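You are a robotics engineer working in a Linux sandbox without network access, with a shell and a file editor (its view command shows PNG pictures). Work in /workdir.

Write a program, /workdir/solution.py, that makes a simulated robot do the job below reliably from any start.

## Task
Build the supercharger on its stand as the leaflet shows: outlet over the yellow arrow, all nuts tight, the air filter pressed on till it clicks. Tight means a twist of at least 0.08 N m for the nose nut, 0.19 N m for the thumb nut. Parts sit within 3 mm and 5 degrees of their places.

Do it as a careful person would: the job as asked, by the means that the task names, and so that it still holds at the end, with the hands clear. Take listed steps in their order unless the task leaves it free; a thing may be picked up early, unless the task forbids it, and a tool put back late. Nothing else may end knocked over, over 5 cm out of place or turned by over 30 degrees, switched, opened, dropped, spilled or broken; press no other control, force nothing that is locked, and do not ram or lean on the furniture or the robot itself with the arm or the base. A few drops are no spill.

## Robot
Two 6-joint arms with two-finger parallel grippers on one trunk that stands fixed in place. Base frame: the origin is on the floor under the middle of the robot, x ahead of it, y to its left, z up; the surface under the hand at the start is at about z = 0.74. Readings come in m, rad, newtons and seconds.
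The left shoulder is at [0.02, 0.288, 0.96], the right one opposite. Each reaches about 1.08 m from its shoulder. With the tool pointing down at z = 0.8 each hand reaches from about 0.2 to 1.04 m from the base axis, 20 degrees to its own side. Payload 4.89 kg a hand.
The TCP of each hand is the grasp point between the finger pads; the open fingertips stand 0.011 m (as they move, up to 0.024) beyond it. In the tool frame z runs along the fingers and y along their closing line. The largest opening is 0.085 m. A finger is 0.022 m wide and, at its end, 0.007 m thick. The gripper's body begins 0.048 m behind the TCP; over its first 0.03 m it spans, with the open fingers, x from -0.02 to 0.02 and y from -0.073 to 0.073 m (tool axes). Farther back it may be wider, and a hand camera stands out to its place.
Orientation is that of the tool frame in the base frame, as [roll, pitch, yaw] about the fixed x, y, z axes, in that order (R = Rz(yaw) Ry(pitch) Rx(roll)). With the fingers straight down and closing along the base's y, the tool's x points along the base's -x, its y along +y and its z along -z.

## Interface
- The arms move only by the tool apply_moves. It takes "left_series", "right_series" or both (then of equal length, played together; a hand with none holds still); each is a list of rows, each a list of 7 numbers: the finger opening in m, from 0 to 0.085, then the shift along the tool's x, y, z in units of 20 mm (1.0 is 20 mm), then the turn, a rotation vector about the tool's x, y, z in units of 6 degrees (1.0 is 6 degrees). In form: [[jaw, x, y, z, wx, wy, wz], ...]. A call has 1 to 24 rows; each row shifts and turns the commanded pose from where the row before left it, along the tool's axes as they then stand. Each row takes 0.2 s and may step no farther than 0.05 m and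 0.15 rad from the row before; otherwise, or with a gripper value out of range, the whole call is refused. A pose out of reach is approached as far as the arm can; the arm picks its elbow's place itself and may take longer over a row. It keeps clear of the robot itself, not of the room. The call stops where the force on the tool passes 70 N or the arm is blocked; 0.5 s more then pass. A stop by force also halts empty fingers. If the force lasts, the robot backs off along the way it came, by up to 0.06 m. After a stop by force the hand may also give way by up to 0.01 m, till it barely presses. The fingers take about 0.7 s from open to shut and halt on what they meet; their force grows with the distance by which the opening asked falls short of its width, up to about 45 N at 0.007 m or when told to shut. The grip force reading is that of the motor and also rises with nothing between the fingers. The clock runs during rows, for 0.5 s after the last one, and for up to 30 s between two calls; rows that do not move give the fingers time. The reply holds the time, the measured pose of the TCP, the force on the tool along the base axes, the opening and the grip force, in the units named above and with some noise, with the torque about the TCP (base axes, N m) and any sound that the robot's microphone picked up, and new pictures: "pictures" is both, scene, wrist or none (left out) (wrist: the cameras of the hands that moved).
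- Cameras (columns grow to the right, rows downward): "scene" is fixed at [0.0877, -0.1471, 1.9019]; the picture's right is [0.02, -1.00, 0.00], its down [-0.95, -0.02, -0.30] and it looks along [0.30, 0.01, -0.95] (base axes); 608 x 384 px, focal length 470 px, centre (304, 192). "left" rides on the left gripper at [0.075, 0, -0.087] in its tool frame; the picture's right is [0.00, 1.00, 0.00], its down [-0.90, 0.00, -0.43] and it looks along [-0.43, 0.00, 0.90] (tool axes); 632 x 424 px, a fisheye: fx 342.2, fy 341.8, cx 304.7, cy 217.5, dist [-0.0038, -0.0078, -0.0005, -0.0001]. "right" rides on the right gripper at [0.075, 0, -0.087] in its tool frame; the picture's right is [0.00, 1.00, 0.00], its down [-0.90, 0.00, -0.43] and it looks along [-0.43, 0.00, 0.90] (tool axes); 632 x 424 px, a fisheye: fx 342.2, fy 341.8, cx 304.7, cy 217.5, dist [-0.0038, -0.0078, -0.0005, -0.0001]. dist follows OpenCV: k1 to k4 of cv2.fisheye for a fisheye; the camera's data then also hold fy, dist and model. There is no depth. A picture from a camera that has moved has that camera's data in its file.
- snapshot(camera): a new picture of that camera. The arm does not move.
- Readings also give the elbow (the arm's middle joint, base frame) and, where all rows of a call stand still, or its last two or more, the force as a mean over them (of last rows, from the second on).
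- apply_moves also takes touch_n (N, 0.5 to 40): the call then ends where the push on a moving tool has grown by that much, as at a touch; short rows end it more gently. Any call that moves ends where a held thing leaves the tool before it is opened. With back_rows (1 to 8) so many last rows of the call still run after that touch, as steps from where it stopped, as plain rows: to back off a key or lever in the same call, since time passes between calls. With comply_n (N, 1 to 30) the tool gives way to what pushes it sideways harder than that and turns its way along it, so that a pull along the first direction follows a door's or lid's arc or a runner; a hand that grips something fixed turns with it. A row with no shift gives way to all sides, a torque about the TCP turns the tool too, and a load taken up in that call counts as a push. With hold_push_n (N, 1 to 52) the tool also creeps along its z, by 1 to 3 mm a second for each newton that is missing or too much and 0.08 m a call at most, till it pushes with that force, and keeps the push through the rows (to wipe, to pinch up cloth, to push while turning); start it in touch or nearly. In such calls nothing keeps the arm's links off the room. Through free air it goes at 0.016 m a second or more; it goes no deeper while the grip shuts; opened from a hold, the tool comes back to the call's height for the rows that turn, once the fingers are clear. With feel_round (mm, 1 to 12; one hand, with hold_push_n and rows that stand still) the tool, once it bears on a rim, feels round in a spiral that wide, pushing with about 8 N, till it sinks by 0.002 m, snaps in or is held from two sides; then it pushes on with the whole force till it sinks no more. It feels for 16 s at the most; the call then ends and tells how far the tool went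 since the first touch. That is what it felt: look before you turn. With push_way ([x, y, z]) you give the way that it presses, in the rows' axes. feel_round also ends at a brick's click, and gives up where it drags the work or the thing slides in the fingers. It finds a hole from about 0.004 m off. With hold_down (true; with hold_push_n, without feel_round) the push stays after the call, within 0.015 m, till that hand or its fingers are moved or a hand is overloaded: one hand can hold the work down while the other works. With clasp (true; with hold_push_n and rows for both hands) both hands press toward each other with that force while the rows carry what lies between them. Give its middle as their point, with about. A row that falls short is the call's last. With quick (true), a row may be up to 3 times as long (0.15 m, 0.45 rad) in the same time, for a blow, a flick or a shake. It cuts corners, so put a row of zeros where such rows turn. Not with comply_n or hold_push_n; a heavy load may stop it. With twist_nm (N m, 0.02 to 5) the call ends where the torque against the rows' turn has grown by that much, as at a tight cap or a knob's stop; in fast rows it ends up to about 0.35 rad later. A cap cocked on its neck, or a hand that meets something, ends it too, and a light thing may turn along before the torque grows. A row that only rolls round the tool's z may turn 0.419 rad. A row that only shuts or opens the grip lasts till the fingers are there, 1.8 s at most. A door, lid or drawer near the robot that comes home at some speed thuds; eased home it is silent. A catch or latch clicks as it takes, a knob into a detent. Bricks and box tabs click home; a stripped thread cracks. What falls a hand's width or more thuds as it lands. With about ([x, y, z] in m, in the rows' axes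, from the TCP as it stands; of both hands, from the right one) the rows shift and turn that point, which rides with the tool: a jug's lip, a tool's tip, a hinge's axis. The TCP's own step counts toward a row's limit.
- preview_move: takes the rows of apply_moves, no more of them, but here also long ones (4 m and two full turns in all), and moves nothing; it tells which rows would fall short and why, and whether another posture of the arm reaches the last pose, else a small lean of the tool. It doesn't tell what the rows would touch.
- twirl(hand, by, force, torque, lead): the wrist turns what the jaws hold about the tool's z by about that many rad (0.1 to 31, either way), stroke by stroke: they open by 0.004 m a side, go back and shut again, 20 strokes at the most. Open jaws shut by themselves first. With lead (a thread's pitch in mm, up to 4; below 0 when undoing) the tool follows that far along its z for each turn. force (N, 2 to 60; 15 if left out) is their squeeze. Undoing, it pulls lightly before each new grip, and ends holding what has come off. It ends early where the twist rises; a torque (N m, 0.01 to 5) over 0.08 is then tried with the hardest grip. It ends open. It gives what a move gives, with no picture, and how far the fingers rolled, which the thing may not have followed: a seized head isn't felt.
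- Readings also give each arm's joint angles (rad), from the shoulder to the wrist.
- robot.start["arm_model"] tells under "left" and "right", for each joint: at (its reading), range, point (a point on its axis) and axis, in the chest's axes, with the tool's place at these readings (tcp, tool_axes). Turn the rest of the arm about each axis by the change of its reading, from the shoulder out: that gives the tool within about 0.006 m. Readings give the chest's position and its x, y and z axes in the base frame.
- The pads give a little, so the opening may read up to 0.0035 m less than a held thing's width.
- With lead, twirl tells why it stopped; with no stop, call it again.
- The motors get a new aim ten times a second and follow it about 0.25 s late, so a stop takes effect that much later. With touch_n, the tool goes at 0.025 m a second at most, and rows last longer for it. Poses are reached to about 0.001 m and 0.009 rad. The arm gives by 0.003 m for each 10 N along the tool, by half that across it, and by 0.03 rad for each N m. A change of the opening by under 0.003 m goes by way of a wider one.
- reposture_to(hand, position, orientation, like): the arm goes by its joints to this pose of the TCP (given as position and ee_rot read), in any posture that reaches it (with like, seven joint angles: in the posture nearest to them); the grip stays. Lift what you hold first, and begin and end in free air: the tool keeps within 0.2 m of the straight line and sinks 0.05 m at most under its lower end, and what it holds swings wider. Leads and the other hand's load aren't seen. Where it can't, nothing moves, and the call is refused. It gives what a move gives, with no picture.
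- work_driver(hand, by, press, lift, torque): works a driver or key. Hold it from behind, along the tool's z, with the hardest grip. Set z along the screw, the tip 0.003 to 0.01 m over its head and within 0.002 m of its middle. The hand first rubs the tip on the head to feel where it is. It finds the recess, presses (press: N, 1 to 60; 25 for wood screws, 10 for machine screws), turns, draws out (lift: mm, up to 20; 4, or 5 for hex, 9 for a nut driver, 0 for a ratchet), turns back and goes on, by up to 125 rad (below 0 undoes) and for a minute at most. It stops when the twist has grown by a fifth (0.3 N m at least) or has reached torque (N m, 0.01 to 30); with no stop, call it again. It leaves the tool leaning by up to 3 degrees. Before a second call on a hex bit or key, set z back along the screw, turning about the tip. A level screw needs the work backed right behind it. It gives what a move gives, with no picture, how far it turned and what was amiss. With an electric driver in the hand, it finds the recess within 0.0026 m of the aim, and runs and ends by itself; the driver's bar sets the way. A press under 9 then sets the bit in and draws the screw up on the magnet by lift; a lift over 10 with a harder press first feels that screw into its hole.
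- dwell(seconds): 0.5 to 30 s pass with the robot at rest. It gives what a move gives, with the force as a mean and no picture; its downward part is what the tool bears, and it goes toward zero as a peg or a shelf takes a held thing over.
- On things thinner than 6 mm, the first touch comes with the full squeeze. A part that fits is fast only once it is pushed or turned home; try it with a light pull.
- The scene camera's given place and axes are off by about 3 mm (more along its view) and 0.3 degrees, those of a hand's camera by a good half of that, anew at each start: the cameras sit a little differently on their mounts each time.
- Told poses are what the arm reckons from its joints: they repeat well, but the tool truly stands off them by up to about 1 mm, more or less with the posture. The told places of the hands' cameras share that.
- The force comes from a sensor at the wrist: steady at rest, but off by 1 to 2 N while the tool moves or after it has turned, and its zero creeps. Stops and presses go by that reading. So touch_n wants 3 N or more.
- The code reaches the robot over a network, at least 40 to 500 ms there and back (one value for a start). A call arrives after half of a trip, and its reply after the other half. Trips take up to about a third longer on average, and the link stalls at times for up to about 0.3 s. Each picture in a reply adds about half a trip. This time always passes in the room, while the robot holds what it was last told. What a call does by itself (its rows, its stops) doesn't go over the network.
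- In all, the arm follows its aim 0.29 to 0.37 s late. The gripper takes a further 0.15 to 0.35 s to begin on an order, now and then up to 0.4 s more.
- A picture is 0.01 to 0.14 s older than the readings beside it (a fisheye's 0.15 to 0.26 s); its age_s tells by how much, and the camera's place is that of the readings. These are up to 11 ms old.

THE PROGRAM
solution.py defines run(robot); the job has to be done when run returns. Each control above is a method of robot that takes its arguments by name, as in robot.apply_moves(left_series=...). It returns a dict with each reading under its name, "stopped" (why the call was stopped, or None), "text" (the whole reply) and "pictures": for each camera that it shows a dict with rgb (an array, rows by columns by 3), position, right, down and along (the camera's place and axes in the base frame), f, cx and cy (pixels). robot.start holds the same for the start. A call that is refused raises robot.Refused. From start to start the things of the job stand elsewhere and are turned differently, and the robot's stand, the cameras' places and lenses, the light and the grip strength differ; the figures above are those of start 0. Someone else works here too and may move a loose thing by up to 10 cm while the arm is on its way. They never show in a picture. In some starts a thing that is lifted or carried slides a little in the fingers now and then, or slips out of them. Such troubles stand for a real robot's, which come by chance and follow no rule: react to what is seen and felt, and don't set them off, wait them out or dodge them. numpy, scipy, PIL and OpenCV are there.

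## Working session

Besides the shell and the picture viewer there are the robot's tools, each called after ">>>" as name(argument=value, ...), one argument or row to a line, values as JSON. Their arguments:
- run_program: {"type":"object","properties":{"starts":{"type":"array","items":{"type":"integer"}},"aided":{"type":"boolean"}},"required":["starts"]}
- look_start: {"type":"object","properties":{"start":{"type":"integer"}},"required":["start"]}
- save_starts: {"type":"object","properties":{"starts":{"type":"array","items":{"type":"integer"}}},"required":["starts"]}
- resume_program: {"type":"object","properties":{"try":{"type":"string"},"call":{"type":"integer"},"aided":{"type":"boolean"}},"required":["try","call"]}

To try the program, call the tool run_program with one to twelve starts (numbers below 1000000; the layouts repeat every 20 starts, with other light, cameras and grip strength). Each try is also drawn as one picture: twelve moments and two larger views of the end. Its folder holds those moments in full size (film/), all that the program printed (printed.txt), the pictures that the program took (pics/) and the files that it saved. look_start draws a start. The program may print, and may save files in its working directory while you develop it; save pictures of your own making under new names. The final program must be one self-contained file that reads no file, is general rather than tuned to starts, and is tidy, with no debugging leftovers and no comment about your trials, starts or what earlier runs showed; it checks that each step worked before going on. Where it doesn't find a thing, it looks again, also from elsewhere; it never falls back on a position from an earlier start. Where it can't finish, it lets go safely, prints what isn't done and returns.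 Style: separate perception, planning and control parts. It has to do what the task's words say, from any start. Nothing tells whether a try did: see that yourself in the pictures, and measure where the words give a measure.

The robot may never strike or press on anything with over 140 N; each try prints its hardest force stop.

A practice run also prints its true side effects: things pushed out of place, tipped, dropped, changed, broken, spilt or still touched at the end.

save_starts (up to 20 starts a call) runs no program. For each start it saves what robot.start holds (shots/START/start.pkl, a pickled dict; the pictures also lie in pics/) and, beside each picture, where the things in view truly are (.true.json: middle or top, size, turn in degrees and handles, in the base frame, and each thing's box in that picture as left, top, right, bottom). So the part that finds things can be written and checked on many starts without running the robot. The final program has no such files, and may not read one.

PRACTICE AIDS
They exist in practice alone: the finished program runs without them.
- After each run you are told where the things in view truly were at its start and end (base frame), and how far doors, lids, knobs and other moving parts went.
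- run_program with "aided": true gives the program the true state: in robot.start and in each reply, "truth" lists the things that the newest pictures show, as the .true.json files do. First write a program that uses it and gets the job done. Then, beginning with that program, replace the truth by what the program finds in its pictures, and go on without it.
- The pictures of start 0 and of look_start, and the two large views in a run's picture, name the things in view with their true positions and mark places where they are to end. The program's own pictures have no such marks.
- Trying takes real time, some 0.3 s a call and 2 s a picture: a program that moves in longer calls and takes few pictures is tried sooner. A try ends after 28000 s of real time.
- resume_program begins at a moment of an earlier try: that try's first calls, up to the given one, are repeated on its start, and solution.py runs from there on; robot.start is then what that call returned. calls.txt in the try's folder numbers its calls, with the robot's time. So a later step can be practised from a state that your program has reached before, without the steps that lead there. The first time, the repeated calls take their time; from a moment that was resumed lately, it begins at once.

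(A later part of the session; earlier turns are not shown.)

```bash
cd /workdir && cat src/40_plan.py src/50_control.py
```

```text
# ======================================================================
# Planning
# ======================================================================

class Reach:
    """Closed-form kinematics of one arm in its elbow-up posture."""
    ROLL_LIMIT = 2.85
    NEAREST_WRIST = 0.17

    def __init__(self, model, chest):
        point, axis = np.array(model["point"]), np.array(model["axis"])
        self.base = point[0] + chest

        def in_plane(a, b):
            return float(np.linalg.norm(np.cross(point[a] - point[b], axis[1])))

        self.farthest_wrist = in_plane(3, 1) + in_plane(4, 3) - 0.008
        self.offset = float((point[5] - point[0]) @ axis[1])
        self.wrist_link = abs(float((point[6] - point[5]) @ axis[5]))
        self.tool_link = abs(float((np.array(model["tcp"]) - point[5]) @ axis[6]))

    def solve(self, pose):
        """Heading of the arm's plane, distance of the wrist from the shoulder, roll of the tool."""
        x_axis, _, z_axis = pose.frame.axes.T
        centre = pose.p - self.tool_link * z_axis - self.base
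        radius = max(np.hypot(*centre[:2]), abs(self.offset) + 1e-6)
        bearing = np.arctan2(centre[1], centre[0]) - np.arcsin(self.offset / radius)
        link = unit(np.cross(z_axis, heading(bearing + np.pi / 2)))
        wrist = centre - self.wrist_link * link
        roll = np.arctan2(np.cross(link, -x_axis) @ z_axis, link @ -x_axis)
        return bearing, float(np.hypot(wrist @ heading(bearing), wrist[2])), float(roll)

    def allows(self, *poses):
        for pose in poses:
            _, stretch, roll = self.solve(pose)
            if not self.NEAREST_WRIST < stretch < self.farthest_wrist or abs(roll) > self.ROLL_LIMIT:
                return False
        return True

    def bearing(self, point):
        return self.solve(Pose(point, 0.0))[0]

    def unwound_yaw(self, pose):
        """The pose's yaw, counted so that going from one to another keeps the wrist off its stop."""
        bearing, _, roll = self.solve(pose)
        return bearing - roll + wrap(pose.yaw - bearing + roll)

    def between(self, a, b, share, swing):
        """A pose on the way from a to b: on the straight line, or swinging round the arm's base."""
        p = a.p + share * (b.p - a.p)
        if swing:
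            ends = [complex(*(end.p - self.base)[:2]) for end in (a, b)]
            radius = abs(ends[0]) + share * (abs(ends[1]) - abs(ends[0]))
            angle = np.angle(ends[0]) + share * np.angle(ends[1] / ends[0])
            p = at_height(self.base + radius * heading(angle), p[2])
        yaw = (1 - share) * self.unwound_yaw(a) + share * self.unwound_yaw(b)
        return Pose(p, yaw, a.tilt + share * (b.tilt - a.tilt))

    def vantage(self, target, z, yaw, slant):
        """A pose at that height from which the hand's camera has the target so far off the tool's axis, or None."""
        for yaw in ([] if yaw is None else [yaw]) + [self.bearing(target)]:
            for tilt in sorted(np.arange(-25, 56, 5) * DEG, key=abs):
                camera = Pose(np.zeros(3), yaw, tilt).frame.to_world(CAMERA)
                ahead = (z + camera[2] - target[2]) * np.tan(tilt + slant)
                pose = Pose(at_height(target - camera - ahead * heading(yaw), z), yaw, tilt)
                if self.allows(pose):
                    return pose
        return None


class Room:
    """How much room there is round the things on the bench."""
    AMPLE = 20 * MM

    def __init__(self, bench, but=None, keep=lambda points: slice(None)):
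        things = [(STAND, bench.stand), (RACK, bench.rack), (LEAFLET, bench.leaflet)]
        things += [(part.kind.shape, part.frame) for part in bench.loose + bench.seated if part is not but]
        points = np.vstack([frame.to_world(shape.shell(8 * MM if shape is LEAFLET else 3 * MM)[0])
                            for shape, frame in things if frame])
        self.tree, self.floor = cKDTree(points[keep(points)]), bench.top

    def around(self, points):
        return min(self.AMPLE, self.tree.query(points, distance_upper_bound=self.AMPLE)[0].min())

    def for_hand(self, pose, opening):
        points = pose.frame.to_world(hand_points(round(opening / MM)))
        body = points[np.linalg.norm(points - pose.p, axis=1) > 0.08]
        return min(self.around(points), body[:, 2].min() - self.floor)

    def height_across(self, reach, a, b, body):
        """The lowest height at which the points of hand and load swing from a to b well clear of everything."""
        shares = np.linspace(0, 1, 3 + int(gap(a.p, b.p) / 0.025 + abs(reach.unwound_yaw(a) - reach.unwound_yaw(b)) / 0.25))
        z = max(a.p[2], b.p[2])
        swept = [reach.between(a.at(z), b.at(z), share, True).frame.to_world(body) for share in shares]
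        rise = max(0.0, self.floor + 0.085 - min(points[:, 2].min() for points in swept))
        while rise < 0.3 and any(self.around(points + rise * UP) < 0.012 for points in swept):
            rise += 0.01
        return z + rise


@dataclass(frozen=True, eq=False)
class Seat:
    """Where a part belongs. It comes in against the z axis of the frame."""
    kind: Kind
    frame: Frame
    stroke: float          # how far from home it first meets what it goes on or into
    sill: float = 0.0      # the fingertips must stay so far over its foot
    lead: float = 0.0      # for a nut: how far from home its thread takes
    twist: float = 0.0     # for a nut: the twist that counts as tight, in N m

    @property
    def way_out(self):
        return self.frame.axes[:, 2]

    @property
    def by_weight(self):
        """Whether the part goes home and stays there by its own weight."""
        return self.frame.upright and not self.lead and self.kind is not FILTER

    def on(self, stand):
        return replace(self, frame=stand.carry(self.frame))

    @cached_property
    def choices(self):
        """All ways of sitting there that are equally good."""
        flipped = Frame(UP * self.kind.height, rot_y(np.pi))
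        return [self.frame.carry(turn).carry(flip) for turn in turns(self.kind.symmetry or 24)
                for flip in [Frame()] + [flipped] * self.kind.reversible]


def seat(kind, height, meets, at=(0, 0, 0), yaw=0.0, sill=0, lead=0, twist=0.0):
    """An upright Seat, from heights over the bench in millimetres."""
    return Seat(kind, Frame(mm(*at) + mm(0, 0, height), rot_z(yaw)), *mm(meets - height, sill, lead), twist)


LEAFLET_STEPS = [
    seat(ROTOR, 2, 26), seat(STATOR, 20, 146), seat(JACKET, 23, 146),
    *[seat(SPACER, 26, 144, stud) for stud in STUDS],
    seat(PLATE, 81, 146), seat(BEARING, 87, 146, sill=13.5), seat(SEAL, 89, 146), seat(COLLAR, 99, 146, sill=7.5),
    seat(WHEEL, 109, 146), seat(NOSE_NUT, 135.5, 146, lead=6.3, twist=0.08), seat(VOLUTE, 89, 155, yaw=-90 * DEG),
    *[seat(THUMB_NUT, 124.5, 144, stud, lead=6.5, twist=0.19) for stud in STUDS],
    Seat(COUPLER, Frame(mm(-46.5, -74.8, 108), rot_z(-90 * DEG) @ LYING), 36 * MM),
    seat(FILTER, 147, 159)]

PITCH = 1 * MM
SPARE = 12 * MM         # the jaws open so much wider than a part
STEEPEST = 52 * DEG


def pinch(point, yaw, tilt, width):
    """The pose in which pads that are shut to a width have their lowest corner level with a point between them."""
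    inset = PAD_HALF_WIDTH * (1 - 0.8 * min(abs(tilt) / (45 * DEG), 1))
    tips = (point + np.sign(tilt) * (PAD_HALF_WIDTH * np.cos(tilt) - inset) * heading(yaw)
            + PAD_HALF_WIDTH * abs(np.sin(tilt)) * UP)
    pose = Pose(tips, yaw, tilt)
    return pose.shifted(-fingertip(width) * pose.frame.axes[:, 2])


def lowest_tip(pose, width):
    return pose.p[2] - fingertip(width) * np.cos(pose.tilt) - PAD_HALF_WIDTH * abs(np.sin(pose.tilt))


def grasps(part):
    """Poses in which the fingers can shut on a part, each with the width between them."""
    kind = part.kind
    if part.frame.upright:
        point = part.frame.origin + kind.hold * UP
        return [(pinch(point, part.frame.yaw + yaw * DEG, tilt * DEG, kind.width), kind.width)
                for tilt in (0, 8, -8, 16, -16, 24, -24, 34, -34, 45, -45) for yaw in range(0, 360, 15)]
    axis = part.frame.axes[:, 2]
    along = np.arctan2(axis[1], axis[0])
    depth = min(kind.radius - 1.5 * MM, 10 * MM)
    offsets = {side * max(kind.hold + 3 * MM - kind.height / 2, 0) for side in (1, -1)[:1 + kind.reversible]}
    return [(pinch(part.middle + offset * axis - depth * UP, along + turn, tilt * DEG, kind.width), kind.width)
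            for tilt in (0, 15, -15, 30, -30, 39, -39, 45, -45, 51, -51) for turn in (0, np.pi) for offset in offsets]


def hover(part, pick, width):
    """The pose just short of the part from which the fingers go straight in."""
    top = part.middle[2] + (part.kind.height / 2 if part.frame.upright else part.kind.radius)
    return pick.shifted(-pick.frame.axes[:, 2] * (top + 0.015 - lowest_tip(pick, width)) / np.cos(pick.tilt))


def tool_pose(place, grip):
    """The pose of the tool that brings a part held with that grip to a place."""
    pose = Pose.nearest(place.carry(grip.inverse))
    return pose.shifted(place.origin - pose.frame.to_world(grip.origin))


def shortfall(seat, home, width):
    """How far short of home the hand must let go, to keep its tips over the sill and its palm off the post."""
    if not seat.frame.upright:
        return 0.0
    foot = seat.frame.origin[2]
    return max(0.0, foot + seat.sill - lowest_tip(home, width), foot + seat.stroke + 3 * MM - PALM - home.p[2])


@dataclass(frozen=True)
class Plan:
    side: str
    part: Part
    pick: Pose
    width: float
    place: Frame = None     # which of the seat's choices the part takes

    @property
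    def home(self):
        return tool_pose(self.place, self.pick.frame.relative(self.part.frame))


def squeeze_cost(room):
    return np.inf if room < 4 * MM else 4 * (1 - room / Room.AMPLE) ** 3


class Planner:
    """Ways for either arm to take a part to a seat."""

    def __init__(self, bench, reaches, part, seat):
        self.reaches, self.part, self.seat, self.balked = reaches, part, seat, bench.balked
        self.grasps = grasps(part)
        lowest = lowest_tip(*self.grasps[0]) - MM
        self.at_pick = Room(bench, part, lambda points: points[:, 2] > lowest)
        self.at_seat = room_at(bench, seat, part)
        self.seat_costs = {}

    def posture_cost(self, side, pick):
        reach = self.reaches[side]
        return 3 * abs(pick.tilt) + 0.15 * abs(reach.solve(pick)[2]) + 4 * abs(self.part.middle[1] - reach.base[1])

    def pick_cost(self, plan):
        poses = plan.pick, hover(self.part, plan.pick, plan.width)
        if not self.reaches[plan.side].allows(*poses, plan.pick.shifted(0.1 * UP)):
            return np.inf
        return (squeeze_cost(min(self.at_pick.for_hand(pose, plan.width + SPARE) for pose in poses))
                + 2 * sum(plan.pick.frame.distance_to(pose.frame) < 0.025 for pose in self.balked))

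    def seat_cost(self, plan):
        seat, reach = self.seat, self.reaches[plan.side]
        tool = plan.place.carry(self.part.frame.relative(plan.pick.frame))
        if abs(tool.axes[2, 1]) > 0.03 or -tool.axes[2, 2] < np.cos(STEEPEST):
            return np.inf
        home = Pose.nearest(tool)
        key = (plan.side, *np.round([*home.p * 500, *heading(home.yaw) * 20, home.tilt * 20]))
        if key not in self.seat_costs:
            short = shortfall(seat, home, plan.width)
            ends = [home.shifted(seat.way_out * way) for way in (short, seat.stroke + 0.02)]
            swings = [ends[0].swung(angle, seat.frame.origin) for angle in (-0.8, 0.8) if seat.lead]
            self.seat_costs[key] = np.inf if not reach.allows(*ends, *swings) else (
                squeeze_cost(min(self.at_seat.for_hand(pose, plan.width + SPARE) for pose in ends))
                + 0.15 * abs(reach.solve(home)[2]) + 30 * short)
        return self.seat_costs[key]

    def plans(self, side_in_use):
        """Yields whole plans with their costs, the cheapest first; each is worked out only when its turn comes."""
        order = count()
        queue = [(self.posture_cost(side, pick) + 0.4 * (side != side_in_use), next(order),
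                  Plan(side, self.part, pick, width)) for side in self.reaches for pick, width in self.grasps]
        heapq.heapify(queue)
        while queue and np.isfinite(queue[0][0]):
            cost, _, plan = heapq.heappop(queue)
            if plan.place:
                yield cost, plan
                continue
            cost += self.pick_cost(plan)
            for place in self.seat.choices if np.isfinite(cost) else []:
                whole = replace(plan, place=place)
                heapq.heappush(queue, (cost + self.seat_cost(whole), next(order), whole))


def room_at(bench, seat, part):
    """The room for a hand at a seat, leaving out what is under its fingertips or between them."""
    sill = seat.frame.origin[2] + max(seat.sill, seat.kind.hold) - MM if seat.frame.upright else bench.top
    return Room(bench, part, lambda points: (points[:, 2] > sill)
                & (np.hypot(*seat.frame.to_local(points)[:, :2].T) > seat.kind.width / 2))


def ranked_plans(bench, reaches, parts, seat, side_in_use):
    planners = [Planner(bench, reaches, part, seat).plans(side_in_use) for part in parts]
    return (plan for _, plan in heapq.merge(*planners, key=lambda item: item[0]))


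def free_spot(bench, reaches):
    """A place on the bench near the stand, in easy reach and with room all round."""
    spots = bench.spots(0.02, bench.stand.origin, 0.35)
    inside = np.all([bench.outline.find_simplex((spots + 0.1 * heading(a))[:, :2]) >= 0 for a in QUARTERS], axis=0)
    room = Room(bench).tree.query(spots + 0.02 * UP)[0]
    merit = np.minimum(room, 0.08) - 0.1 * np.linalg.norm(spots - bench.stand.origin, axis=1) - ~inside
    for spot in spots[np.argsort(-merit)]:
        if any(reach.allows(*[Pose(spot + z * UP, reach.bearing(spot)) for z in (0.06, 0.25)]) for reach in reaches.values()):
            return spot
    return spots[merit.argmax()]


def turning_arc(reach, room, pose, axis, opening):
    """How far a hand on a nut can swing back, and on, about the nut's axis."""
    def farthest(step):
        angle = 0.0
        while abs(angle) < 2 * np.pi:
            swung = pose.swung(angle + step, axis)
            if not reach.allows(swung) or room.for_hand(swung, opening) < 4 * MM:
                break
            angle += step
        return angle

    return farthest(0.1), farthest(-0.1)


# ======================================================================
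# Control
# ======================================================================

class Setback(Exception):
    """A step did not work out; it can be tried again."""


class Arm:
    """One arm with its hand and camera."""
    ROW_UNITS = np.repeat([20 * MM, 6 * DEG], 3)
    MOST_ROWS = 24

    def __init__(self, robot, side):
        self.robot, self.side = robot, side
        self.heard = set()         # sounds since the last part was picked
        self.reach = Reach(robot.start["arm_model"][side], np.array(robot.start["chest position"]))
        self.read(robot.start)
        self.aim = self.frame      # the commanded pose, from which the next rows count
        self.tool_in_camera = told_camera(robot.start["pictures"][side]).relative(self.frame)
        self.mount = Frame()
        self.stand = None          # the stand's place as this arm reckons it
        self.jaws = WIDEST         # the commanded opening
        self.carried = None        # width of what it should be carrying

    def read(self, reply):
        self.reply = reply
        self.frame = Frame(np.array(reply[f"{self.side}_position"]),
                           Rotation.from_euler("xyz", reply[f"{self.side}_ee_rot"]).as_matrix())
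        self.opening = reply[f"{self.side}_opening"]
        self.force = np.array(reply[f"{self.side}_ft_force"])
        self.heard |= {sound for sound in ("snap", "click", "crack") if sound in str(reply.get("heard"))}

    @property
    def pose(self):
        return Pose.nearest(self.aim)

    @property
    def stopped(self):
        return self.reply.get("stopped") or ""

    @property
    def empty(self):
        return self.opening < self.jaws + 2.5 * MM

    def look(self):
        picture = self.robot.snapshot(camera=self.side)["pictures"][self.side]
        return View(picture, told_camera(picture).carry(self.tool_in_camera), self.opening, self.mount)

    def steps(self, poses):
        frames = [self.aim] + [pose.frame for pose in poses]
        return np.array([a.step_to(b) for a, b in zip(frames, frames[1:])])

    def steps_along(self, pose_at, stride, turn):
        """The fewest equal steps along a path that keep within a stride and a turn."""
        number = 1
        while True:
            steps = self.steps([pose_at((i + 1) / number) for i in range(number)])
            excess = (np.linalg.norm(steps.reshape(-1, 2, 3), axis=2) / [stride, turn]).max()
            if excess <= 1 or number > 200:
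                return steps
            number = max(number + 1, int(number * excess))

    def series(self, steps):
        return {f"{self.side}_series": [[self.jaws, *(step / self.ROW_UNITS).tolist()] for step in steps]}

    def follow_aim(self, steps):
        """Works out where a call has left the commanded pose: at its end, or as far along as the tool got."""
        passed = []
        for step in steps:
            share = self.aim.step_to(self.frame) @ (step * LEVERS ** 2) / (step @ (step * LEVERS ** 2) + 1e-12)
            passed.append(self.aim.stepped(step * np.clip(share, 0, 1)))
            self.aim = self.aim.stepped(step)
        if self.stopped:
            self.aim = min(passed, key=self.frame.distance_to)
        if self.frame.distance_to(self.aim) > 5 * MM:
            self.aim = self.frame

    def play(self, steps, **options):
        self.read(self.robot.apply_moves(**self.series(steps), pictures="none", **options))
        self.follow_aim(steps)

    def move(self, goal, stride=0.048, turn=0.145, swing=False, **options):
        """Goes to a pose; tells whether it got through without a stop."""
        for _ in range(12):
            start = self.pose
            steps = self.steps_along(lambda share: self.reach.between(start, goal, share, swing), stride, turn)
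            self.play(steps[:self.MOST_ROWS], **options)
            if self.carried and not self.holds(self.carried):
                self.carried = None
                raise Setback("it slipped in the fingers")
            if self.stopped or len(steps) <= self.MOST_ROWS:
                break
        return not self.stopped

    def go(self, goal, **options):
        """A move through free air, where the measured pose helps to keep track of the commanded one."""
        for _ in range(2):
            if not self.move(goal, **options):
                break
            self.aim = self.aim.stepped(self.aim.step_to(self.frame) * np.repeat([0.5, 0.2], 3))
            if np.linalg.norm(self.frame.origin - goal.p) < 5 * MM:
                return
        raise Setback(f"the {self.side} hand did not get through")

    def settle(self, goal):
        for _ in range(2):
            if np.linalg.norm(self.frame.origin - goal.p) > 0.5 * MM:
                self.go(goal)

    def feel(self, goal, force, stride=2 * MM):
        """Goes toward a pose till it meets something; tells whether it did."""
        return not self.move(goal, stride=stride, touch_n=force)

    def give_way(self, along):
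        """The commanded pose, moved aside by what pushes the tool across a direction."""
        push = self.force - (self.force @ along) * along
        return self.pose.shifted(unit(push) * np.clip((np.linalg.norm(push) - 2) * 0.25 * MM, 0, 1.5 * MM))

    def feel_round(self, way):
        """Searches for the hole with what the hand holds, pressing that way."""
        self.play(np.zeros((2, 6)), hold_push_n=10, feel_round=5, push_way=(way @ self.aim.axes).tolist())
        self.aim = Frame(self.frame.origin, self.aim.axes)

    def travel(self, goal, room, load=None):
        """Goes up, across and down to a pose, clear of all that is known; load is points in the tool's frame."""
        body = hand_points(round(self.jaws / MM))
        z = room.height_across(self.reach, self.pose, goal, body if load is None else np.vstack([body, load]))
        if z > self.pose.p[2] + 3 * MM:
            self.move(self.pose.at(z))
        brisk = dict(stride=0.08, turn=0.3, quick=True) if load is None else {}
        if z > goal.p[2] + 3 * MM:
            self.move(goal.at(z), swing=True, **brisk)
            self.go(goal)
        else:
            self.go(goal, swing=True, **brisk)

    def can_reach(self, poses):
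        """Asks the robot whether the arm gets through these poses."""
        path = [self.reach.between(a, b, share, True)
                for a, b in zip([self.pose] + poses, poses) for share in (1 / 3, 2 / 3, 1)]
        try:
            return "fall short" not in self.robot.preview_move(**self.series(self.steps(path)))["text"]
        except self.robot.Refused:
            return False

    def set_jaws(self, opening):
        self.jaws, self.carried = float(np.clip(opening, 0, WIDEST)), None
        self.play(np.zeros((1, 6)))

    def shut_on(self, width):
        """Grips hard; tells whether something of that width is between the pads."""
        self.set_jaws(width - 10 * MM)
        self.carried = width if self.holds(width) else None
        return bool(self.carried)

    def holds(self, width):
        return abs(self.opening - width) < 3 * MM

    def stroke(self, angle, axis, sink=0.0):
        """Swings about an upright axis while sinking; tells how far it got."""
        start = self.pose
        yaw = self.reach.unwound_yaw(start)
        steps = self.steps_along(lambda share: start.swung(share * angle, axis).shifted(-share * sink * UP), 0.04, 0.4)
        self.play(steps[:self.MOST_ROWS], quick=True)
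        return self.reach.unwound_yaw(self.pose) - yaw

    def twist(self, axis):
        """The torque on the tool about an upright axis; it grows as a nut resists tightening."""
        return self.reply[f"{self.side}_ft_torque"][2] + np.cross(self.frame.origin - axis, self.force)[2]

    def tighten(self, axis, width, target):
        """Turns a nut on in small steps with the hardest grip, till it takes that twist; gives the most that it took."""
        self.set_jaws(self.jaws)
        slack = most = self.twist(axis)
        self.shut_on(width)
        for _ in range(30):
            self.stroke(-0.03, axis)
            most = max(most, self.twist(axis))
            if most - slack > target:
                break
        self.set_jaws(width + 8 * MM)
        return most - max(slack, self.twist(axis))
```

```bash
cd /workdir && cat src/60_job.py; cat dev/wrap.py
```

```text
# ======================================================================
# The job
# ======================================================================

@dataclass
class Hold:
    """A part in a hand."""
    arm: Arm
    part: Part
    width: float
    grip: Frame        # the part in the tool's frame
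    seen: Fit          # the same, as the hand's camera last saw it

    @property
    def load(self):
        return self.grip.to_world(self.part.kind.shape.shell(5 * MM)[0])

    @property
    def frame(self):
        return self.arm.frame.carry(self.grip)


class Job:
    TRIES = 7
    LOOKOUT_Z = 1.06

    def __init__(self, robot):
        self.robot = robot
        self.arms = {side: Arm(robot, side) for side in ("right", "left")}
        self.reaches = {side: arm.reach for side, arm in self.arms.items()}
        self.arm = self.bench = None
        self.steps = list(LEAFLET_STEPS)
        self.lookout_yaws = cycle([0.0, 50 * DEG, -50 * DEG])
        self.doubts = []

    # ----- getting about

    def park(self, arm):
        rest = Pose(np.array([0.40, np.copysign(0.50, arm.reach.base[1]), 1.12]), 0.0)
        if self.bench:
            arm.travel(rest, Room(self.bench))
        else:
            arm.move(arm.pose.at(max(arm.pose.p[2], self.LOOKOUT_Z)))
            arm.go(rest, swing=True)

    def use(self, side):
        """Only one arm is over the bench at a time."""
        if self.arm and self.arm.side != side:
            self.park(self.arm)
        self.arm = self.arms[side]
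        return self.arm

    def look_at(self, target, z, yaw=None, slant=13 * DEG):
        """A list with a picture of the target, or an empty one if there is no place to look from."""
        room = Room(self.bench)
        for rise in (0, 0.03, 0.06, 0.09):
            pose = self.arm.reach.vantage(target, z + rise, yaw, slant)
            if pose and room.for_hand(pose, WIDEST) > 15 * MM:
                self.arm.jaws = WIDEST
                self.arm.travel(pose, room)
                return [self.arm.look()]
        return []

    # ----- taking stock

    def locate_stand(self):
        """Looks for the stand with the scene camera, and failing that with each hand's."""
        stand = find_stand([View(self.robot.snapshot(camera="scene")["pictures"]["scene"])])
        for arm in self.arms.values():
            if not stand:
                arm.go(Pose(np.array([0.55, arm.reach.base[1] / 3, 1.15]), 0.0, 15 * DEG), swing=True)
                stand = find_stand([arm.look()])
                self.park(arm)
        if not stand:
            raise Setback("the stand is not to be seen")
        return stand

    def look_over_half(self, yaw=0.0):
        outward = np.sign(self.arm.reach.base[1])
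        return [view for ahead, aside in ((0.15, 0.30), (-0.13, 0.26))
                for view in self.look_at(self.bench.stand.origin + (ahead, outward * aside, 0), self.LOOKOUT_Z, yaw)]

    def survey_side(self, arm):
        """Looks over one half of the bench, and learns this arm's camera on the stand."""
        middle, wide = self.bench.stand.origin, self.look_over_half()
        bearing = arm.reach.bearing(middle)
        close = self.look_at(middle, self.LOOKOUT_Z, bearing + wrap(45 * DEG - bearing, 90 * DEG))
        for roll in (0, -2.1, 2.1):
            arm.travel(Pose(middle + 0.19 * UP, bearing + roll), Room(self.bench))
            close.append(arm.look())
        fit = calibrate(self.bench.stand, close)
        arm.mount, arm.stand, self.bench.stand = fit.mount, fit.frame, fit.frame
        return [view.remounted(arm.mount) for view in wide + close]

    def survey(self):
        for arm in self.arms.values():
            self.park(arm)
        self.bench = Bench(self.locate_stand())
        views = [view for side in self.arms for view in self.survey_side(self.use(side))]
        wide = [view for view in views if view.tool.origin[2] > self.LOOKOUT_Z - 0.02]
        self.bench.find_outline(wide)
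        self.bench.find_leaflet(wide)
        self.bench.take_stock(views, self.bench.stand.origin, 0.56)

    def look_for(self, kind):
        """Looks for a lost part: round the hand first, then all over the bench, from new angles each time."""
        bench, yaw = self.bench, next(self.lookout_yaws)
        near = at_height(self.arm.frame.origin, bench.top)
        views = [view for turn in (-1, 1)
                 for view in self.look_at(near, bench.top + 0.24, self.arm.reach.bearing(near) + yaw + turn)]
        bench.take_stock(views, near, 0.2, toppled=True)
        if bench.missing(kind):
            for side in sorted(self.arms, key=lambda side: side != self.arm.side):
                self.use(side)
                views += self.look_over_half(yaw) + self.look_at(bench.stand.origin, self.LOOKOUT_Z, yaw, 30 * DEG)
            bench.take_stock(views, bench.stand.origin, 0.65, toppled=True)

    # ----- picking

    def choose(self, parts, seat):
        """The best plan that the robot can also carry out."""
        for plan in islice(ranked_plans(self.bench, self.reaches, parts, seat, self.arm.side), 200):
            before, home = hover(plan.part, plan.pick, plan.width), plan.home
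            over = home.shifted(seat.way_out * (seat.stroke + 0.02))
            z = max(before.p[2], over.p[2])
            if self.use(plan.side).can_reach([before.at(z), plan.pick, plan.pick.at(z), over.at(z), home]):
                return plan
        raise Setback("there is no way to take it to its place")

    def candidates(self, seat):
        """The parts that could go to a seat; one that is stuck on it comes first."""
        if self.bench.missing(seat.kind):
            self.look_for(seat.kind)
        parts = [part for part in self.bench.loose if part.kind is seat.kind]
        if not parts:
            raise Setback("it is not to be seen")
        return [part for part in parts if gap(part.middle, seat.frame.origin) < 5 * MM] or parts

    def approach(self, parts, seat):
        """Has a close look at the handiest of the parts, and plans its move."""
        plan = self.choose(parts, seat)
        views = self.look_at(plan.part.middle, max(self.bench.top + 0.19, plan.pick.p[2] + 0.08), plan.pick.yaw)
        for view in views:
            self.bench.review(view, plan.part)
        if plan.part not in self.bench.loose:
            self.bench.balked.append(plan.pick)
            raise Setback("it is no longer where it was")
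        return self.choose([plan.part], seat), views

    def pick(self, plan, earlier_views):
        arm, part, width = self.arm, plan.part, plan.width
        planned = part.frame
        self.bench.balked.append(plan.pick)
        arm.jaws = min(width + SPARE, WIDEST)
        arm.travel(hover(part, plan.pick, width), Room(self.bench))
        if not self.bench.check(part, arm.look(), *earlier_views):
            raise Setback("it is no longer where it was")
        pick = Pose.nearest(part.frame.carry(planned.relative(plan.pick.frame)))
        arm.settle(hover(part, pick, width))
        if not arm.feel(pick, 5, stride=5 * MM):
            arm.settle(pick)
        elif np.linalg.norm(arm.frame.origin - pick.p) > 3 * MM:
            raise Setback("the fingers met something on the way in")
        if not arm.shut_on(width):
            raise Setback("the fingers did not get hold of it")
        view = arm.look()
        grip = view.tool.relative(pinched(part, view))
        self.bench.loose.remove(part)
        self.bench.balked.pop()
        arm.heard.clear()
        return Hold(arm, part, width, grip, seen_grip(part.kind, grip, view))

    @staticmethod
    def check_grip(hold):
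        """Follows the part if it has slid in the fingers."""
        now = seen_grip(hold.part.kind, hold.seen.frame, hold.arm.look(), hold.seen.support)
        if hold.seen.frame.distance_to(now.frame) > 1.5 * MM:
            hold.grip, hold.seen = now.frame.carry(hold.seen.frame.relative(hold.grip)), now

    # ----- fitting

    def carry(self, hold, seat, place):
        """Brings the part to just short of its seat; gives the pose in which it will be home."""
        arm, ahead = hold.arm, seat.way_out * (seat.stroke + 20 * MM)
        arm.move(arm.pose.shifted(0.03 * UP), stride=0.012)
        arm.travel(tool_pose(place, hold.grip).shifted(ahead), Room(self.bench), hold.load)
        self.check_grip(hold)
        home = tool_pose(place, hold.grip)
        arm.settle(home.shifted(seat.way_out * (seat.stroke + 5 * MM)))
        return home

    @staticmethod
    def slide_on(arm, seat, home, end):
        """Feels the part along its way in, to so far short of home; gives how far short it stays."""
        def short(point):
            return float((point - home.p) @ seat.way_out)

        start, searches = arm.pose, 0
        for _ in range(16):
            before, aimed = short(arm.frame.origin), short(arm.pose.p)
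            way, stride = next(((way, stride) for way, stride in ((seat.stroke - 16 * MM, 2 * MM), (end + 5 * MM, 5 * MM))
                                if end < way < min(before, aimed) - 2 * MM), (end, 2 * MM))
            beyond = 3 * MM * (way <= seat.lead)
            touched = arm.feel(start.shifted(seat.way_out * (way - beyond - short(start.p))), 8, stride)
            now = short(arm.frame.origin)
            if now < end + 2 * MM and (touched or way == end):
                break
            if (touched or way == end) and before - now < MM:
                if searches == 2 or searches and now < end + 5 * MM:
                    break
                arm.feel_round(-seat.way_out)
                searches += 1
            start = arm.give_way(seat.way_out) if touched else arm.pose
        return short(arm.frame.origin)

    @staticmethod
    def press(arm, seat, force):
        """Pushes a part on along its way with that force, and eases off again."""
        arm.feel(arm.pose.shifted(-seat.way_out * 0.02), force, MM)
        arm.move(arm.pose.shifted(arm.force @ seat.way_out * 0.15 * MM * seat.way_out))

    def click_on(self, arm, seat):
        for force in (15, 25, 35):
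            if not arm.heard & {"snap", "click"}:
                self.press(arm, seat, force)
        if not arm.heard & {"snap", "click"} and not arm.feel(arm.pose.shifted(seat.way_out * 5 * MM), 5, MM):
            raise Setback("it did not click on")

    @staticmethod
    def stand_up(hold, seat, home):
        """Brings a leaning hand upright round a nut that rests on its thread; gives the new home pose."""
        arm = hold.arm
        upright = pinch(seat.frame.origin + seat.kind.hold * UP, home.yaw, 0.0, hold.width)
        if abs(home.tilt) < 3 * DEG or not arm.reach.allows(upright, upright.shifted(0.04 * UP)):
            return home
        arm.set_jaws(hold.width + 8 * MM)
        arm.go(upright.shifted(seat.lead * UP))
        return upright

    def screw(self, hold, seat, home):
        """Runs a nut down with a light grip, which slips once it is down, and then tightens it; gives its twist."""
        arm, axis, wide = hold.arm, seat.frame.origin, hold.width + 8 * MM
        back, on = turning_arc(arm.reach, room_at(self.bench, seat, None), arm.pose, axis, wide)
        swung, due, twist = 0.0, 2 * np.pi * (seat.lead / PITCH + 0.3), 0.0
        for _ in range(60):
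            if due > 0:
                arm.set_jaws(hold.width - 3 * MM)
                sink = np.clip(arm.pose.p[2] - home.p[2], 0, (swung - on) / (2 * np.pi) * PITCH)
                turned = arm.stroke(on - swung, axis, sink)
                swung, due = swung + turned, due + turned
                arm.set_jaws(wide)
                swung += arm.stroke((back if due > 0 else min(back, on + 3)) - swung, axis)
                continue
            yaw = arm.reach.unwound_yaw(arm.pose)
            twist = max(twist, arm.tighten(axis, hold.width, seat.twist + 0.09))
            swung += arm.reach.unwound_yaw(arm.pose) - yaw
            if twist > seat.twist + 0.04 or "crack" in arm.heard:
                break
            due = 2.0
        return twist

    def fit(self, hold, seat, place):
        """Takes a held part home, and makes it fast if it is a nut or clicks on."""
        arm, name = hold.arm, seat.kind.name
        home = self.carry(hold, seat, place)
        end = max(shortfall(seat, home, hold.width), seat.lead)
        short = self.slide_on(arm, seat, home, end)
        if short > end + 3 * MM and not (seat.by_weight and short < seat.stroke - 8 * MM):
            raise Setback("it would not go on")
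        if seat.kind is FILTER:
            self.click_on(arm, seat)
        elif seat.kind is COUPLER:
            self.press(arm, seat, 15)
        elif seat.lead:
            twist = self.screw(hold, seat, self.stand_up(hold, seat, home))
            if twist < seat.twist or "crack" in arm.heard:
                self.doubts.append(f"a {name} is not tight: it took {twist:.2f} N m")

    def let_go(self, kind):
        """Opens the fingers as wide as they came in, and draws them back."""
        arm = self.arm
        arm.set_jaws(max(arm.jaws, kind.width + SPARE, 0 if arm.empty else arm.opening + 8 * MM))
        arm.move(arm.pose.shifted(-arm.aim.axes[:, 2] * 0.03), stride=0.02)

    def put_back(self, hold, seat):
        """Draws a part off its seat and sets it down where it came from."""
        arm, rest = hold.arm, tool_pose(hold.part.frame, hold.grip)
        if gap(arm.frame.origin, rest.p) > 0.01:
            off = seat.stroke + 0.015 - (hold.frame.origin - seat.frame.origin) @ seat.way_out
            if off > 0 and np.hypot(*seat.frame.to_local(hold.frame.origin)[:2]) < 0.015:
                arm.feel(arm.pose.shifted(seat.way_out * off), 25, 5 * MM)
            arm.travel(rest.shifted(0.05 * UP), Room(self.bench), hold.load)
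        arm.feel(rest.shifted(-2 * MM * UP), 5, 4 * MM)
        self.bench.loose.append(hold.part)

    def height_on_seat(self, seat, place):
        """How far from home a part sits on its seat, by eye and from other sides too if need be; None if not there."""
        kind, middle, yaw = seat.kind, Part(seat.kind, place).middle, self.arm.pose.yaw
        views = [self.arm.look()]
        for turn in (100 * DEG, -100 * DEG, None):
            support, off = self.bench.seating(kind, place, seat.way_out, views)
            if support > 0.6 and off < 4 * MM:
                return 0.0
            views += self.look_at(middle, middle[2] + 0.08, yaw + turn, 32 * DEG) if turn else []
        higher, more, way = max((*self.bench.seating(kind, place.shifted(way * seat.way_out), seat.way_out, views), way)
                                for way in np.arange(3 * MM, seat.stroke + 8 * MM, 5 * MM))
        return way + more if higher > 0.65 and (higher > support + 0.15 or off > 4 * MM) else None

    def confirm(self, seat, place, fitted):
        """Makes sure that a part that was fitted, or else was dropped over its seat, is home."""
        kind, height = seat.kind, self.height_on_seat(seat, place)
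        if height is None:
            self.look_for(kind)
            if not fitted or not self.bench.missing(kind):
                raise Setback("it fell off")
        elif height < 4 * MM and (fitted or seat.by_weight):
            return
        elif not (fitted and seat.lead):
            self.bench.loose.append(Part(kind, place.shifted(height * seat.way_out)))
            raise Setback("it stuck on its way in")
        self.doubts.append(f"a {kind.name} could not be seen at its place")

    def transfer(self, parts, step):
        """Takes one of the parts to a seat that is given from the stand; gives that part at its new place."""
        plan, views = self.approach(parts, step.on(self.bench.stand))
        arm, fitted = self.arm, True
        seat, place = step.on(arm.stand), arm.stand.carry(self.bench.stand.relative(plan.place))
        hold = self.pick(plan, views)
        try:
            self.fit(hold, seat, place)
        except Setback:
            if not arm.empty:
                self.put_back(hold, seat)
                raise
            if gap(hold.frame.origin, place.origin) > 0.05:
                raise
            fitted = False
        self.let_go(seat.kind)
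        self.confirm(seat, place, fitted)
        return Part(seat.kind, plan.place)

    def recover(self, kind, setback):
        print(f"{kind.name}: {setback}")
        self.let_go(kind)

    def clear_stand(self):
        """Sets aside the parts that stand on the stand's own plate, where they would soon be boxed in."""
        bench = self.bench
        for _ in range(self.TRIES):
            kinds = [part.kind for part in bench.loose if bench.on_stand(part)]
            if not kinds:
                return
            aside = Seat(kinds[0], bench.stand.relative(Frame(free_spot(bench, self.reaches))), 0.0)
            try:
                moved = self.transfer([part for part in bench.loose if part.kind is kinds[0] and bench.on_stand(part)], aside)
                bench.loose.append(moved)
            except (Setback, self.robot.Refused) as setback:
                self.recover(kinds[0], setback)
                if bench.missing(kinds[0]):
                    self.look_for(kinds[0])

    def do_step(self, step):
        for _ in range(self.TRIES):
            try:
                return self.bench.seated.append(self.transfer(self.candidates(step.on(self.bench.stand)), step))
            except (Setback, self.robot.Refused) as setback:
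                self.recover(step.kind, setback)
        raise Setback(f"the {step.kind.name} could not be fitted")

    def build(self):
        try:
            if not self.bench:
                self.survey()
            self.clear_stand()
            while self.steps:
                self.do_step(self.steps[0])
                self.steps.pop(0)
        except (Setback, self.robot.Refused) as setback:
            print(f"Stopped: {setback}. Not done: {', '.join(step.kind.name for step in self.steps)}.")
        if self.arm:
            self.park(self.arm)
        for doubt in self.doubts:
            print(f"Not sure of this: {doubt}.")


def run(robot):
    Job(robot).build()
# dev recorder; exec'd after the sources.  CFG = dict(stop=n steps, resume=path, after=callable)
import pickle,sys,time as _t,io,traceback,os
np.set_printoptions(precision=1,suppress=True,linewidth=200)
_KN={k.name:k for k in PLAINEST_FIRST}; _SH={'STAND':STAND}
class Rec:
    def __init__(s,robot): s.r=robot; s.start=robot.start; s.Refused=robot.Refused; s.n=0; s.log=[]; s.t=robot.start['time_s']; s.truth=robot.start.get('truth'); s.f=open('trace.txt','a')
    def note(s,*a): print(*a,file=s.f); s.f.flush()
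    def __getattr__(s,name):
        fn=getattr(s.r,name)
        def call(**k):
            fr=sys._getframe(1); tags=[]
            while fr and len(tags)<6:
                if fr.f_code.co_name not in ('play','call','<lambda>','<listcomp>','w'): tags.append(fr.f_code.co_name)
                fr=fr.f_back
            s.n+=1
            try: r=fn(**k)
            except s.Refused as e: s.note(s.n,'REFUSED',name,tags,e); raise
            s.t=r.get('time_s',s.t); s.truth=r.get('truth') or s.truth
            lite={a:b for a,b in r.items() if a!='pictures'}; lite['pictures']={c:{a:b for a,b in p.items() if a!='rgb'} for c,p in (r.get('pictures') or {}).items()}
            s.log.append((s.n,name,tags,k,lite))
            side='left' if 'left_series' in k or k.get('hand')=='left' else 'right'; line='%d t%.0f %s'%(s.n,s.t,'<'.join(tags[:3]))
            if side+'_position' in r and name!='preview_move':
                line+=' %s n%d p%s F%s T%s o%.1f'%(side[0],len(k.get(side+'_series',[])),np.array(r[side+'_position'])*1e3,np.array(r[side+'_ft_force']),(np.array(r[side+'_ft_torque'])*1e3).round().astype(int),r[side+'_opening']*1e3)
                line+=''.join(' %s=%s'%(a,str(b)[:140]) for a,b in r.items() if b is not None and (a=='stopped' or a not in s.start and 'mean' not in a and 'allow' not in a and 'stopped in' not in a))
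            elif name=='preview_move' and 'fall short' in r['text']: line+=' '+r['text'][:150]
            s.note(line); return r
        return call
class Pk(pickle.Pickler):
    def persistent_id(s,o):
        if isinstance(o,Kind): return ('kind',o.name)
        if isinstance(o,Rec): return ('robot',0)
        if isinstance(o,type) and o.__name__ in globals() and globals()[o.__name__] is o and o.__module__==Frame.__module__: return ('cls',o.__name__)
def _dump(o):
    if isinstance(o,Kind): return ('K',o.name)
    if isinstance(o,Rec): return ('R',)
    if isinstance(o,(Frame,Part,Bench,Arm,Reach,Seat,Pose,Job,Hold,Plan)): return ('O',type(o).__name__,{a:_dump(b) for a,b in vars(o).items() if a not in ('reply','choices','lookout_yaws') and not callable(b) and not(a=='frame' and isinstance(o,Pose))})
    if isinstance(o,list): return ('L',[_dump(x) for x in o])
    if isinstance(o,dict): return ('D',{a:_dump(b) for a,b in o.items()})
    return ('V',o)
def _load(d,rec=None):
    if d[0]=='K': return _KN[d[1]]
    if d[0]=='R': return rec
    if d[0]=='O':
        o=object.__new__(globals()[d[1]]); o.__dict__.update({a:_load(b,rec) for a,b in d[2].items()}); return o
    if d[0]=='L': return [_load(x,rec) for x in d[1]]
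    if d[0]=='D': return {a:_load(b,rec) for a,b in d[1].items()}
    return d[1]
def _truth_of(rec,kind,p):
    nm={'spacer':'long spacer','bearing':'sealed bearing'}.get(kind.name,kind.name)
    c=[t for t in rec.truth or [] if t['name']==nm]
    return min(c,key=lambda t:np.linalg.norm(np.array(t['centre'])-p)) if c else None
class _Stop(BaseException): pass
def run(robot):
    rec=Rec(robot)
    if CFG.get('resume'):
        f=os.path.dirname(CFG['resume'])+'/start.pkl'; s0=pickle.load(open(f,'rb')); rec.start={**s0,**robot.start,'pictures':s0['pictures']}
    pickle.dump({**rec.start,'pictures':{c:{a:b for a,b in p.items() if a!='rgb'} for c,p in rec.start['pictures'].items()}},open('start.pkl','wb'))
    job=Job(rec); looks=[]; T0=_t.time()
    if CFG.get('resume'):
        n,d=pickle.load(open(CFG['resume'],'rb')); old=_load(d,rec); rec.n=n
        job.bench=old.bench; job.steps=list(LEAFLET_STEPS[len(LEAFLET_STEPS)-len(old.steps):]); job.arm=job.arms[old.arm.side]
        for s_,a in job.arms.items(): o=old.arms[s_]; a.mount,a.stand,a.jaws,a.tool_in_camera=o.mount,o.stand,o.jaws,o.tool_in_camera
    def wrapm(cls,name,post):
        f=getattr(cls,name)
        def w(*a,**k):
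            r=f(*a,**k); post(r,*a,**k); return r
        setattr(cls,name,w)
    def wrapf(name,post):
        f=globals()[name]
        def w(*a,**k):
            r=f(*a,**k); post(r,*a,**k); return r
        globals()[name]=w
    def ck(*a,**k):
        done=len(LEAFLET_STEPS)-len(job.steps)+(1 if len(a)>2 else 0); steps=job.steps; job.steps=list(LEAFLET_STEPS[done:])
        pickle.dump((rec.n,_dump(job)),open('ck%02d.pkl'%done,'wb')); job.steps=steps
        msg='== done %d call %d t%.0f real %.0f'%(done,rec.n,rec.t,_t.time()-T0)
        if len(a)>2 and rec.truth:
            p=job.bench.seated[-1]; t=_truth_of(rec,p.kind,p.middle)
            if t: msg+=' %s truth-seat %s tilt %s'%(p.kind.name,(np.array(t['centre'])-p.middle)*1e3,t['tilt'])
        elif len(a)<=2: msg+=' '+' '.join('%s%d'%(p.kind.name.split()[-1][:3],p.merit*100) for p in job.bench.loose)
        rec.note(msg); save()
        if done>=CFG.get('stop',99): raise _Stop
    def save(): pickle.dump((rec.log,looks),open('log.pkl','wb'))
    wrapm(Job,'survey',ck); wrapm(Job,'clear_stand',lambda *a:rec.note('== cleared call %d'%rec.n)); wrapm(Job,'do_step',ck)
    wrapm(Arm,'look',lambda v,arm:looks.append((rec.n,arm.side,rec.log[-1][2],_dump(v.tool),arm.opening,_dump(arm.mount),_dump(arm.stand),_dump(job.bench))))
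    def chk(r,b,part,*view):
        t=_truth_of(rec,part.kind,part.middle); rec.note('   check',part.kind.name,r,'%.2f'%part.merit,(part.middle-t['centre'])*1e3 if t else '')
    wrapm(Bench,'check',chk)
    def tr(kind,grip,view):
        m=view.tool.carry(grip).to_world(UP*kind.height/2); t=_truth_of(rec,kind,m)
        return 'true-seen %s tilt %s'%((np.array(t['centre'])-m)@view.tool.axes*1e3,t['tilt']) if t else ''
    def sg(r,kind,grip,view,*a,**k):
        rec.note('   seen_grip',kind.name,'at',r.frame.origin*1e3,'d',(r.frame.origin-grip.origin)*1e3,'rot %.1f'%(Rotation.from_matrix(r.frame.axes@grip.axes.T).as_rotvec()[1]/DEG),'sup %.2f'%r.support,tr(kind,r.frame,view)); looks.append((rec.n,'grip',kind.name,_dump(grip),_dump(r.frame)))
    wrapf('seen_grip',sg)
    wrapm(Bench,'seating',lambda r,b,k,*a:rec.note('   seating',k.name,'%.2f %+.1f'%(r[0],r[1]*1e3)))
    wrapm(Arm,'tighten',lambda r,*a:rec.note('   twist %.2f'%r))
    _so=Job.slide_on
    def so(arm,seat,home,end):
        r=_so(arm,seat,home,end); rec.note('   slid',seat.kind.name,'short %.1f end %.1f'%(r*1e3,end*1e3)); return r
    Job.slide_on=staticmethod(so)
    def pr(*a): rec.note('   PRINT',*a); sys.stdout.write('%d '%rec.n+' '.join(map(str,a))+'\n')
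    globals()['print']=lambda *a,**k: pr(*a) if not k else __import__('builtins').print(*a,**k)
    wrapm(Job,'choose',lambda p,*a:rec.note('   plan',p.part.kind.name,p.side,'yaw %.0f tilt %.0f > yaw %.0f tilt %.0f'%(wrap(p.pick.yaw)/DEG,p.pick.tilt/DEG,p.home.yaw/DEG,p.home.tilt/DEG)))
    try:
        if CFG.get('before'): CFG['before'](job,rec)
        else: job.build()
    except _Stop: pass
    except Exception: print(traceback.format_exc()[-1500:])
    finally: save()
    if CFG.get('after'):
        try: CFG['after'](job,rec)
        finally: save()
```

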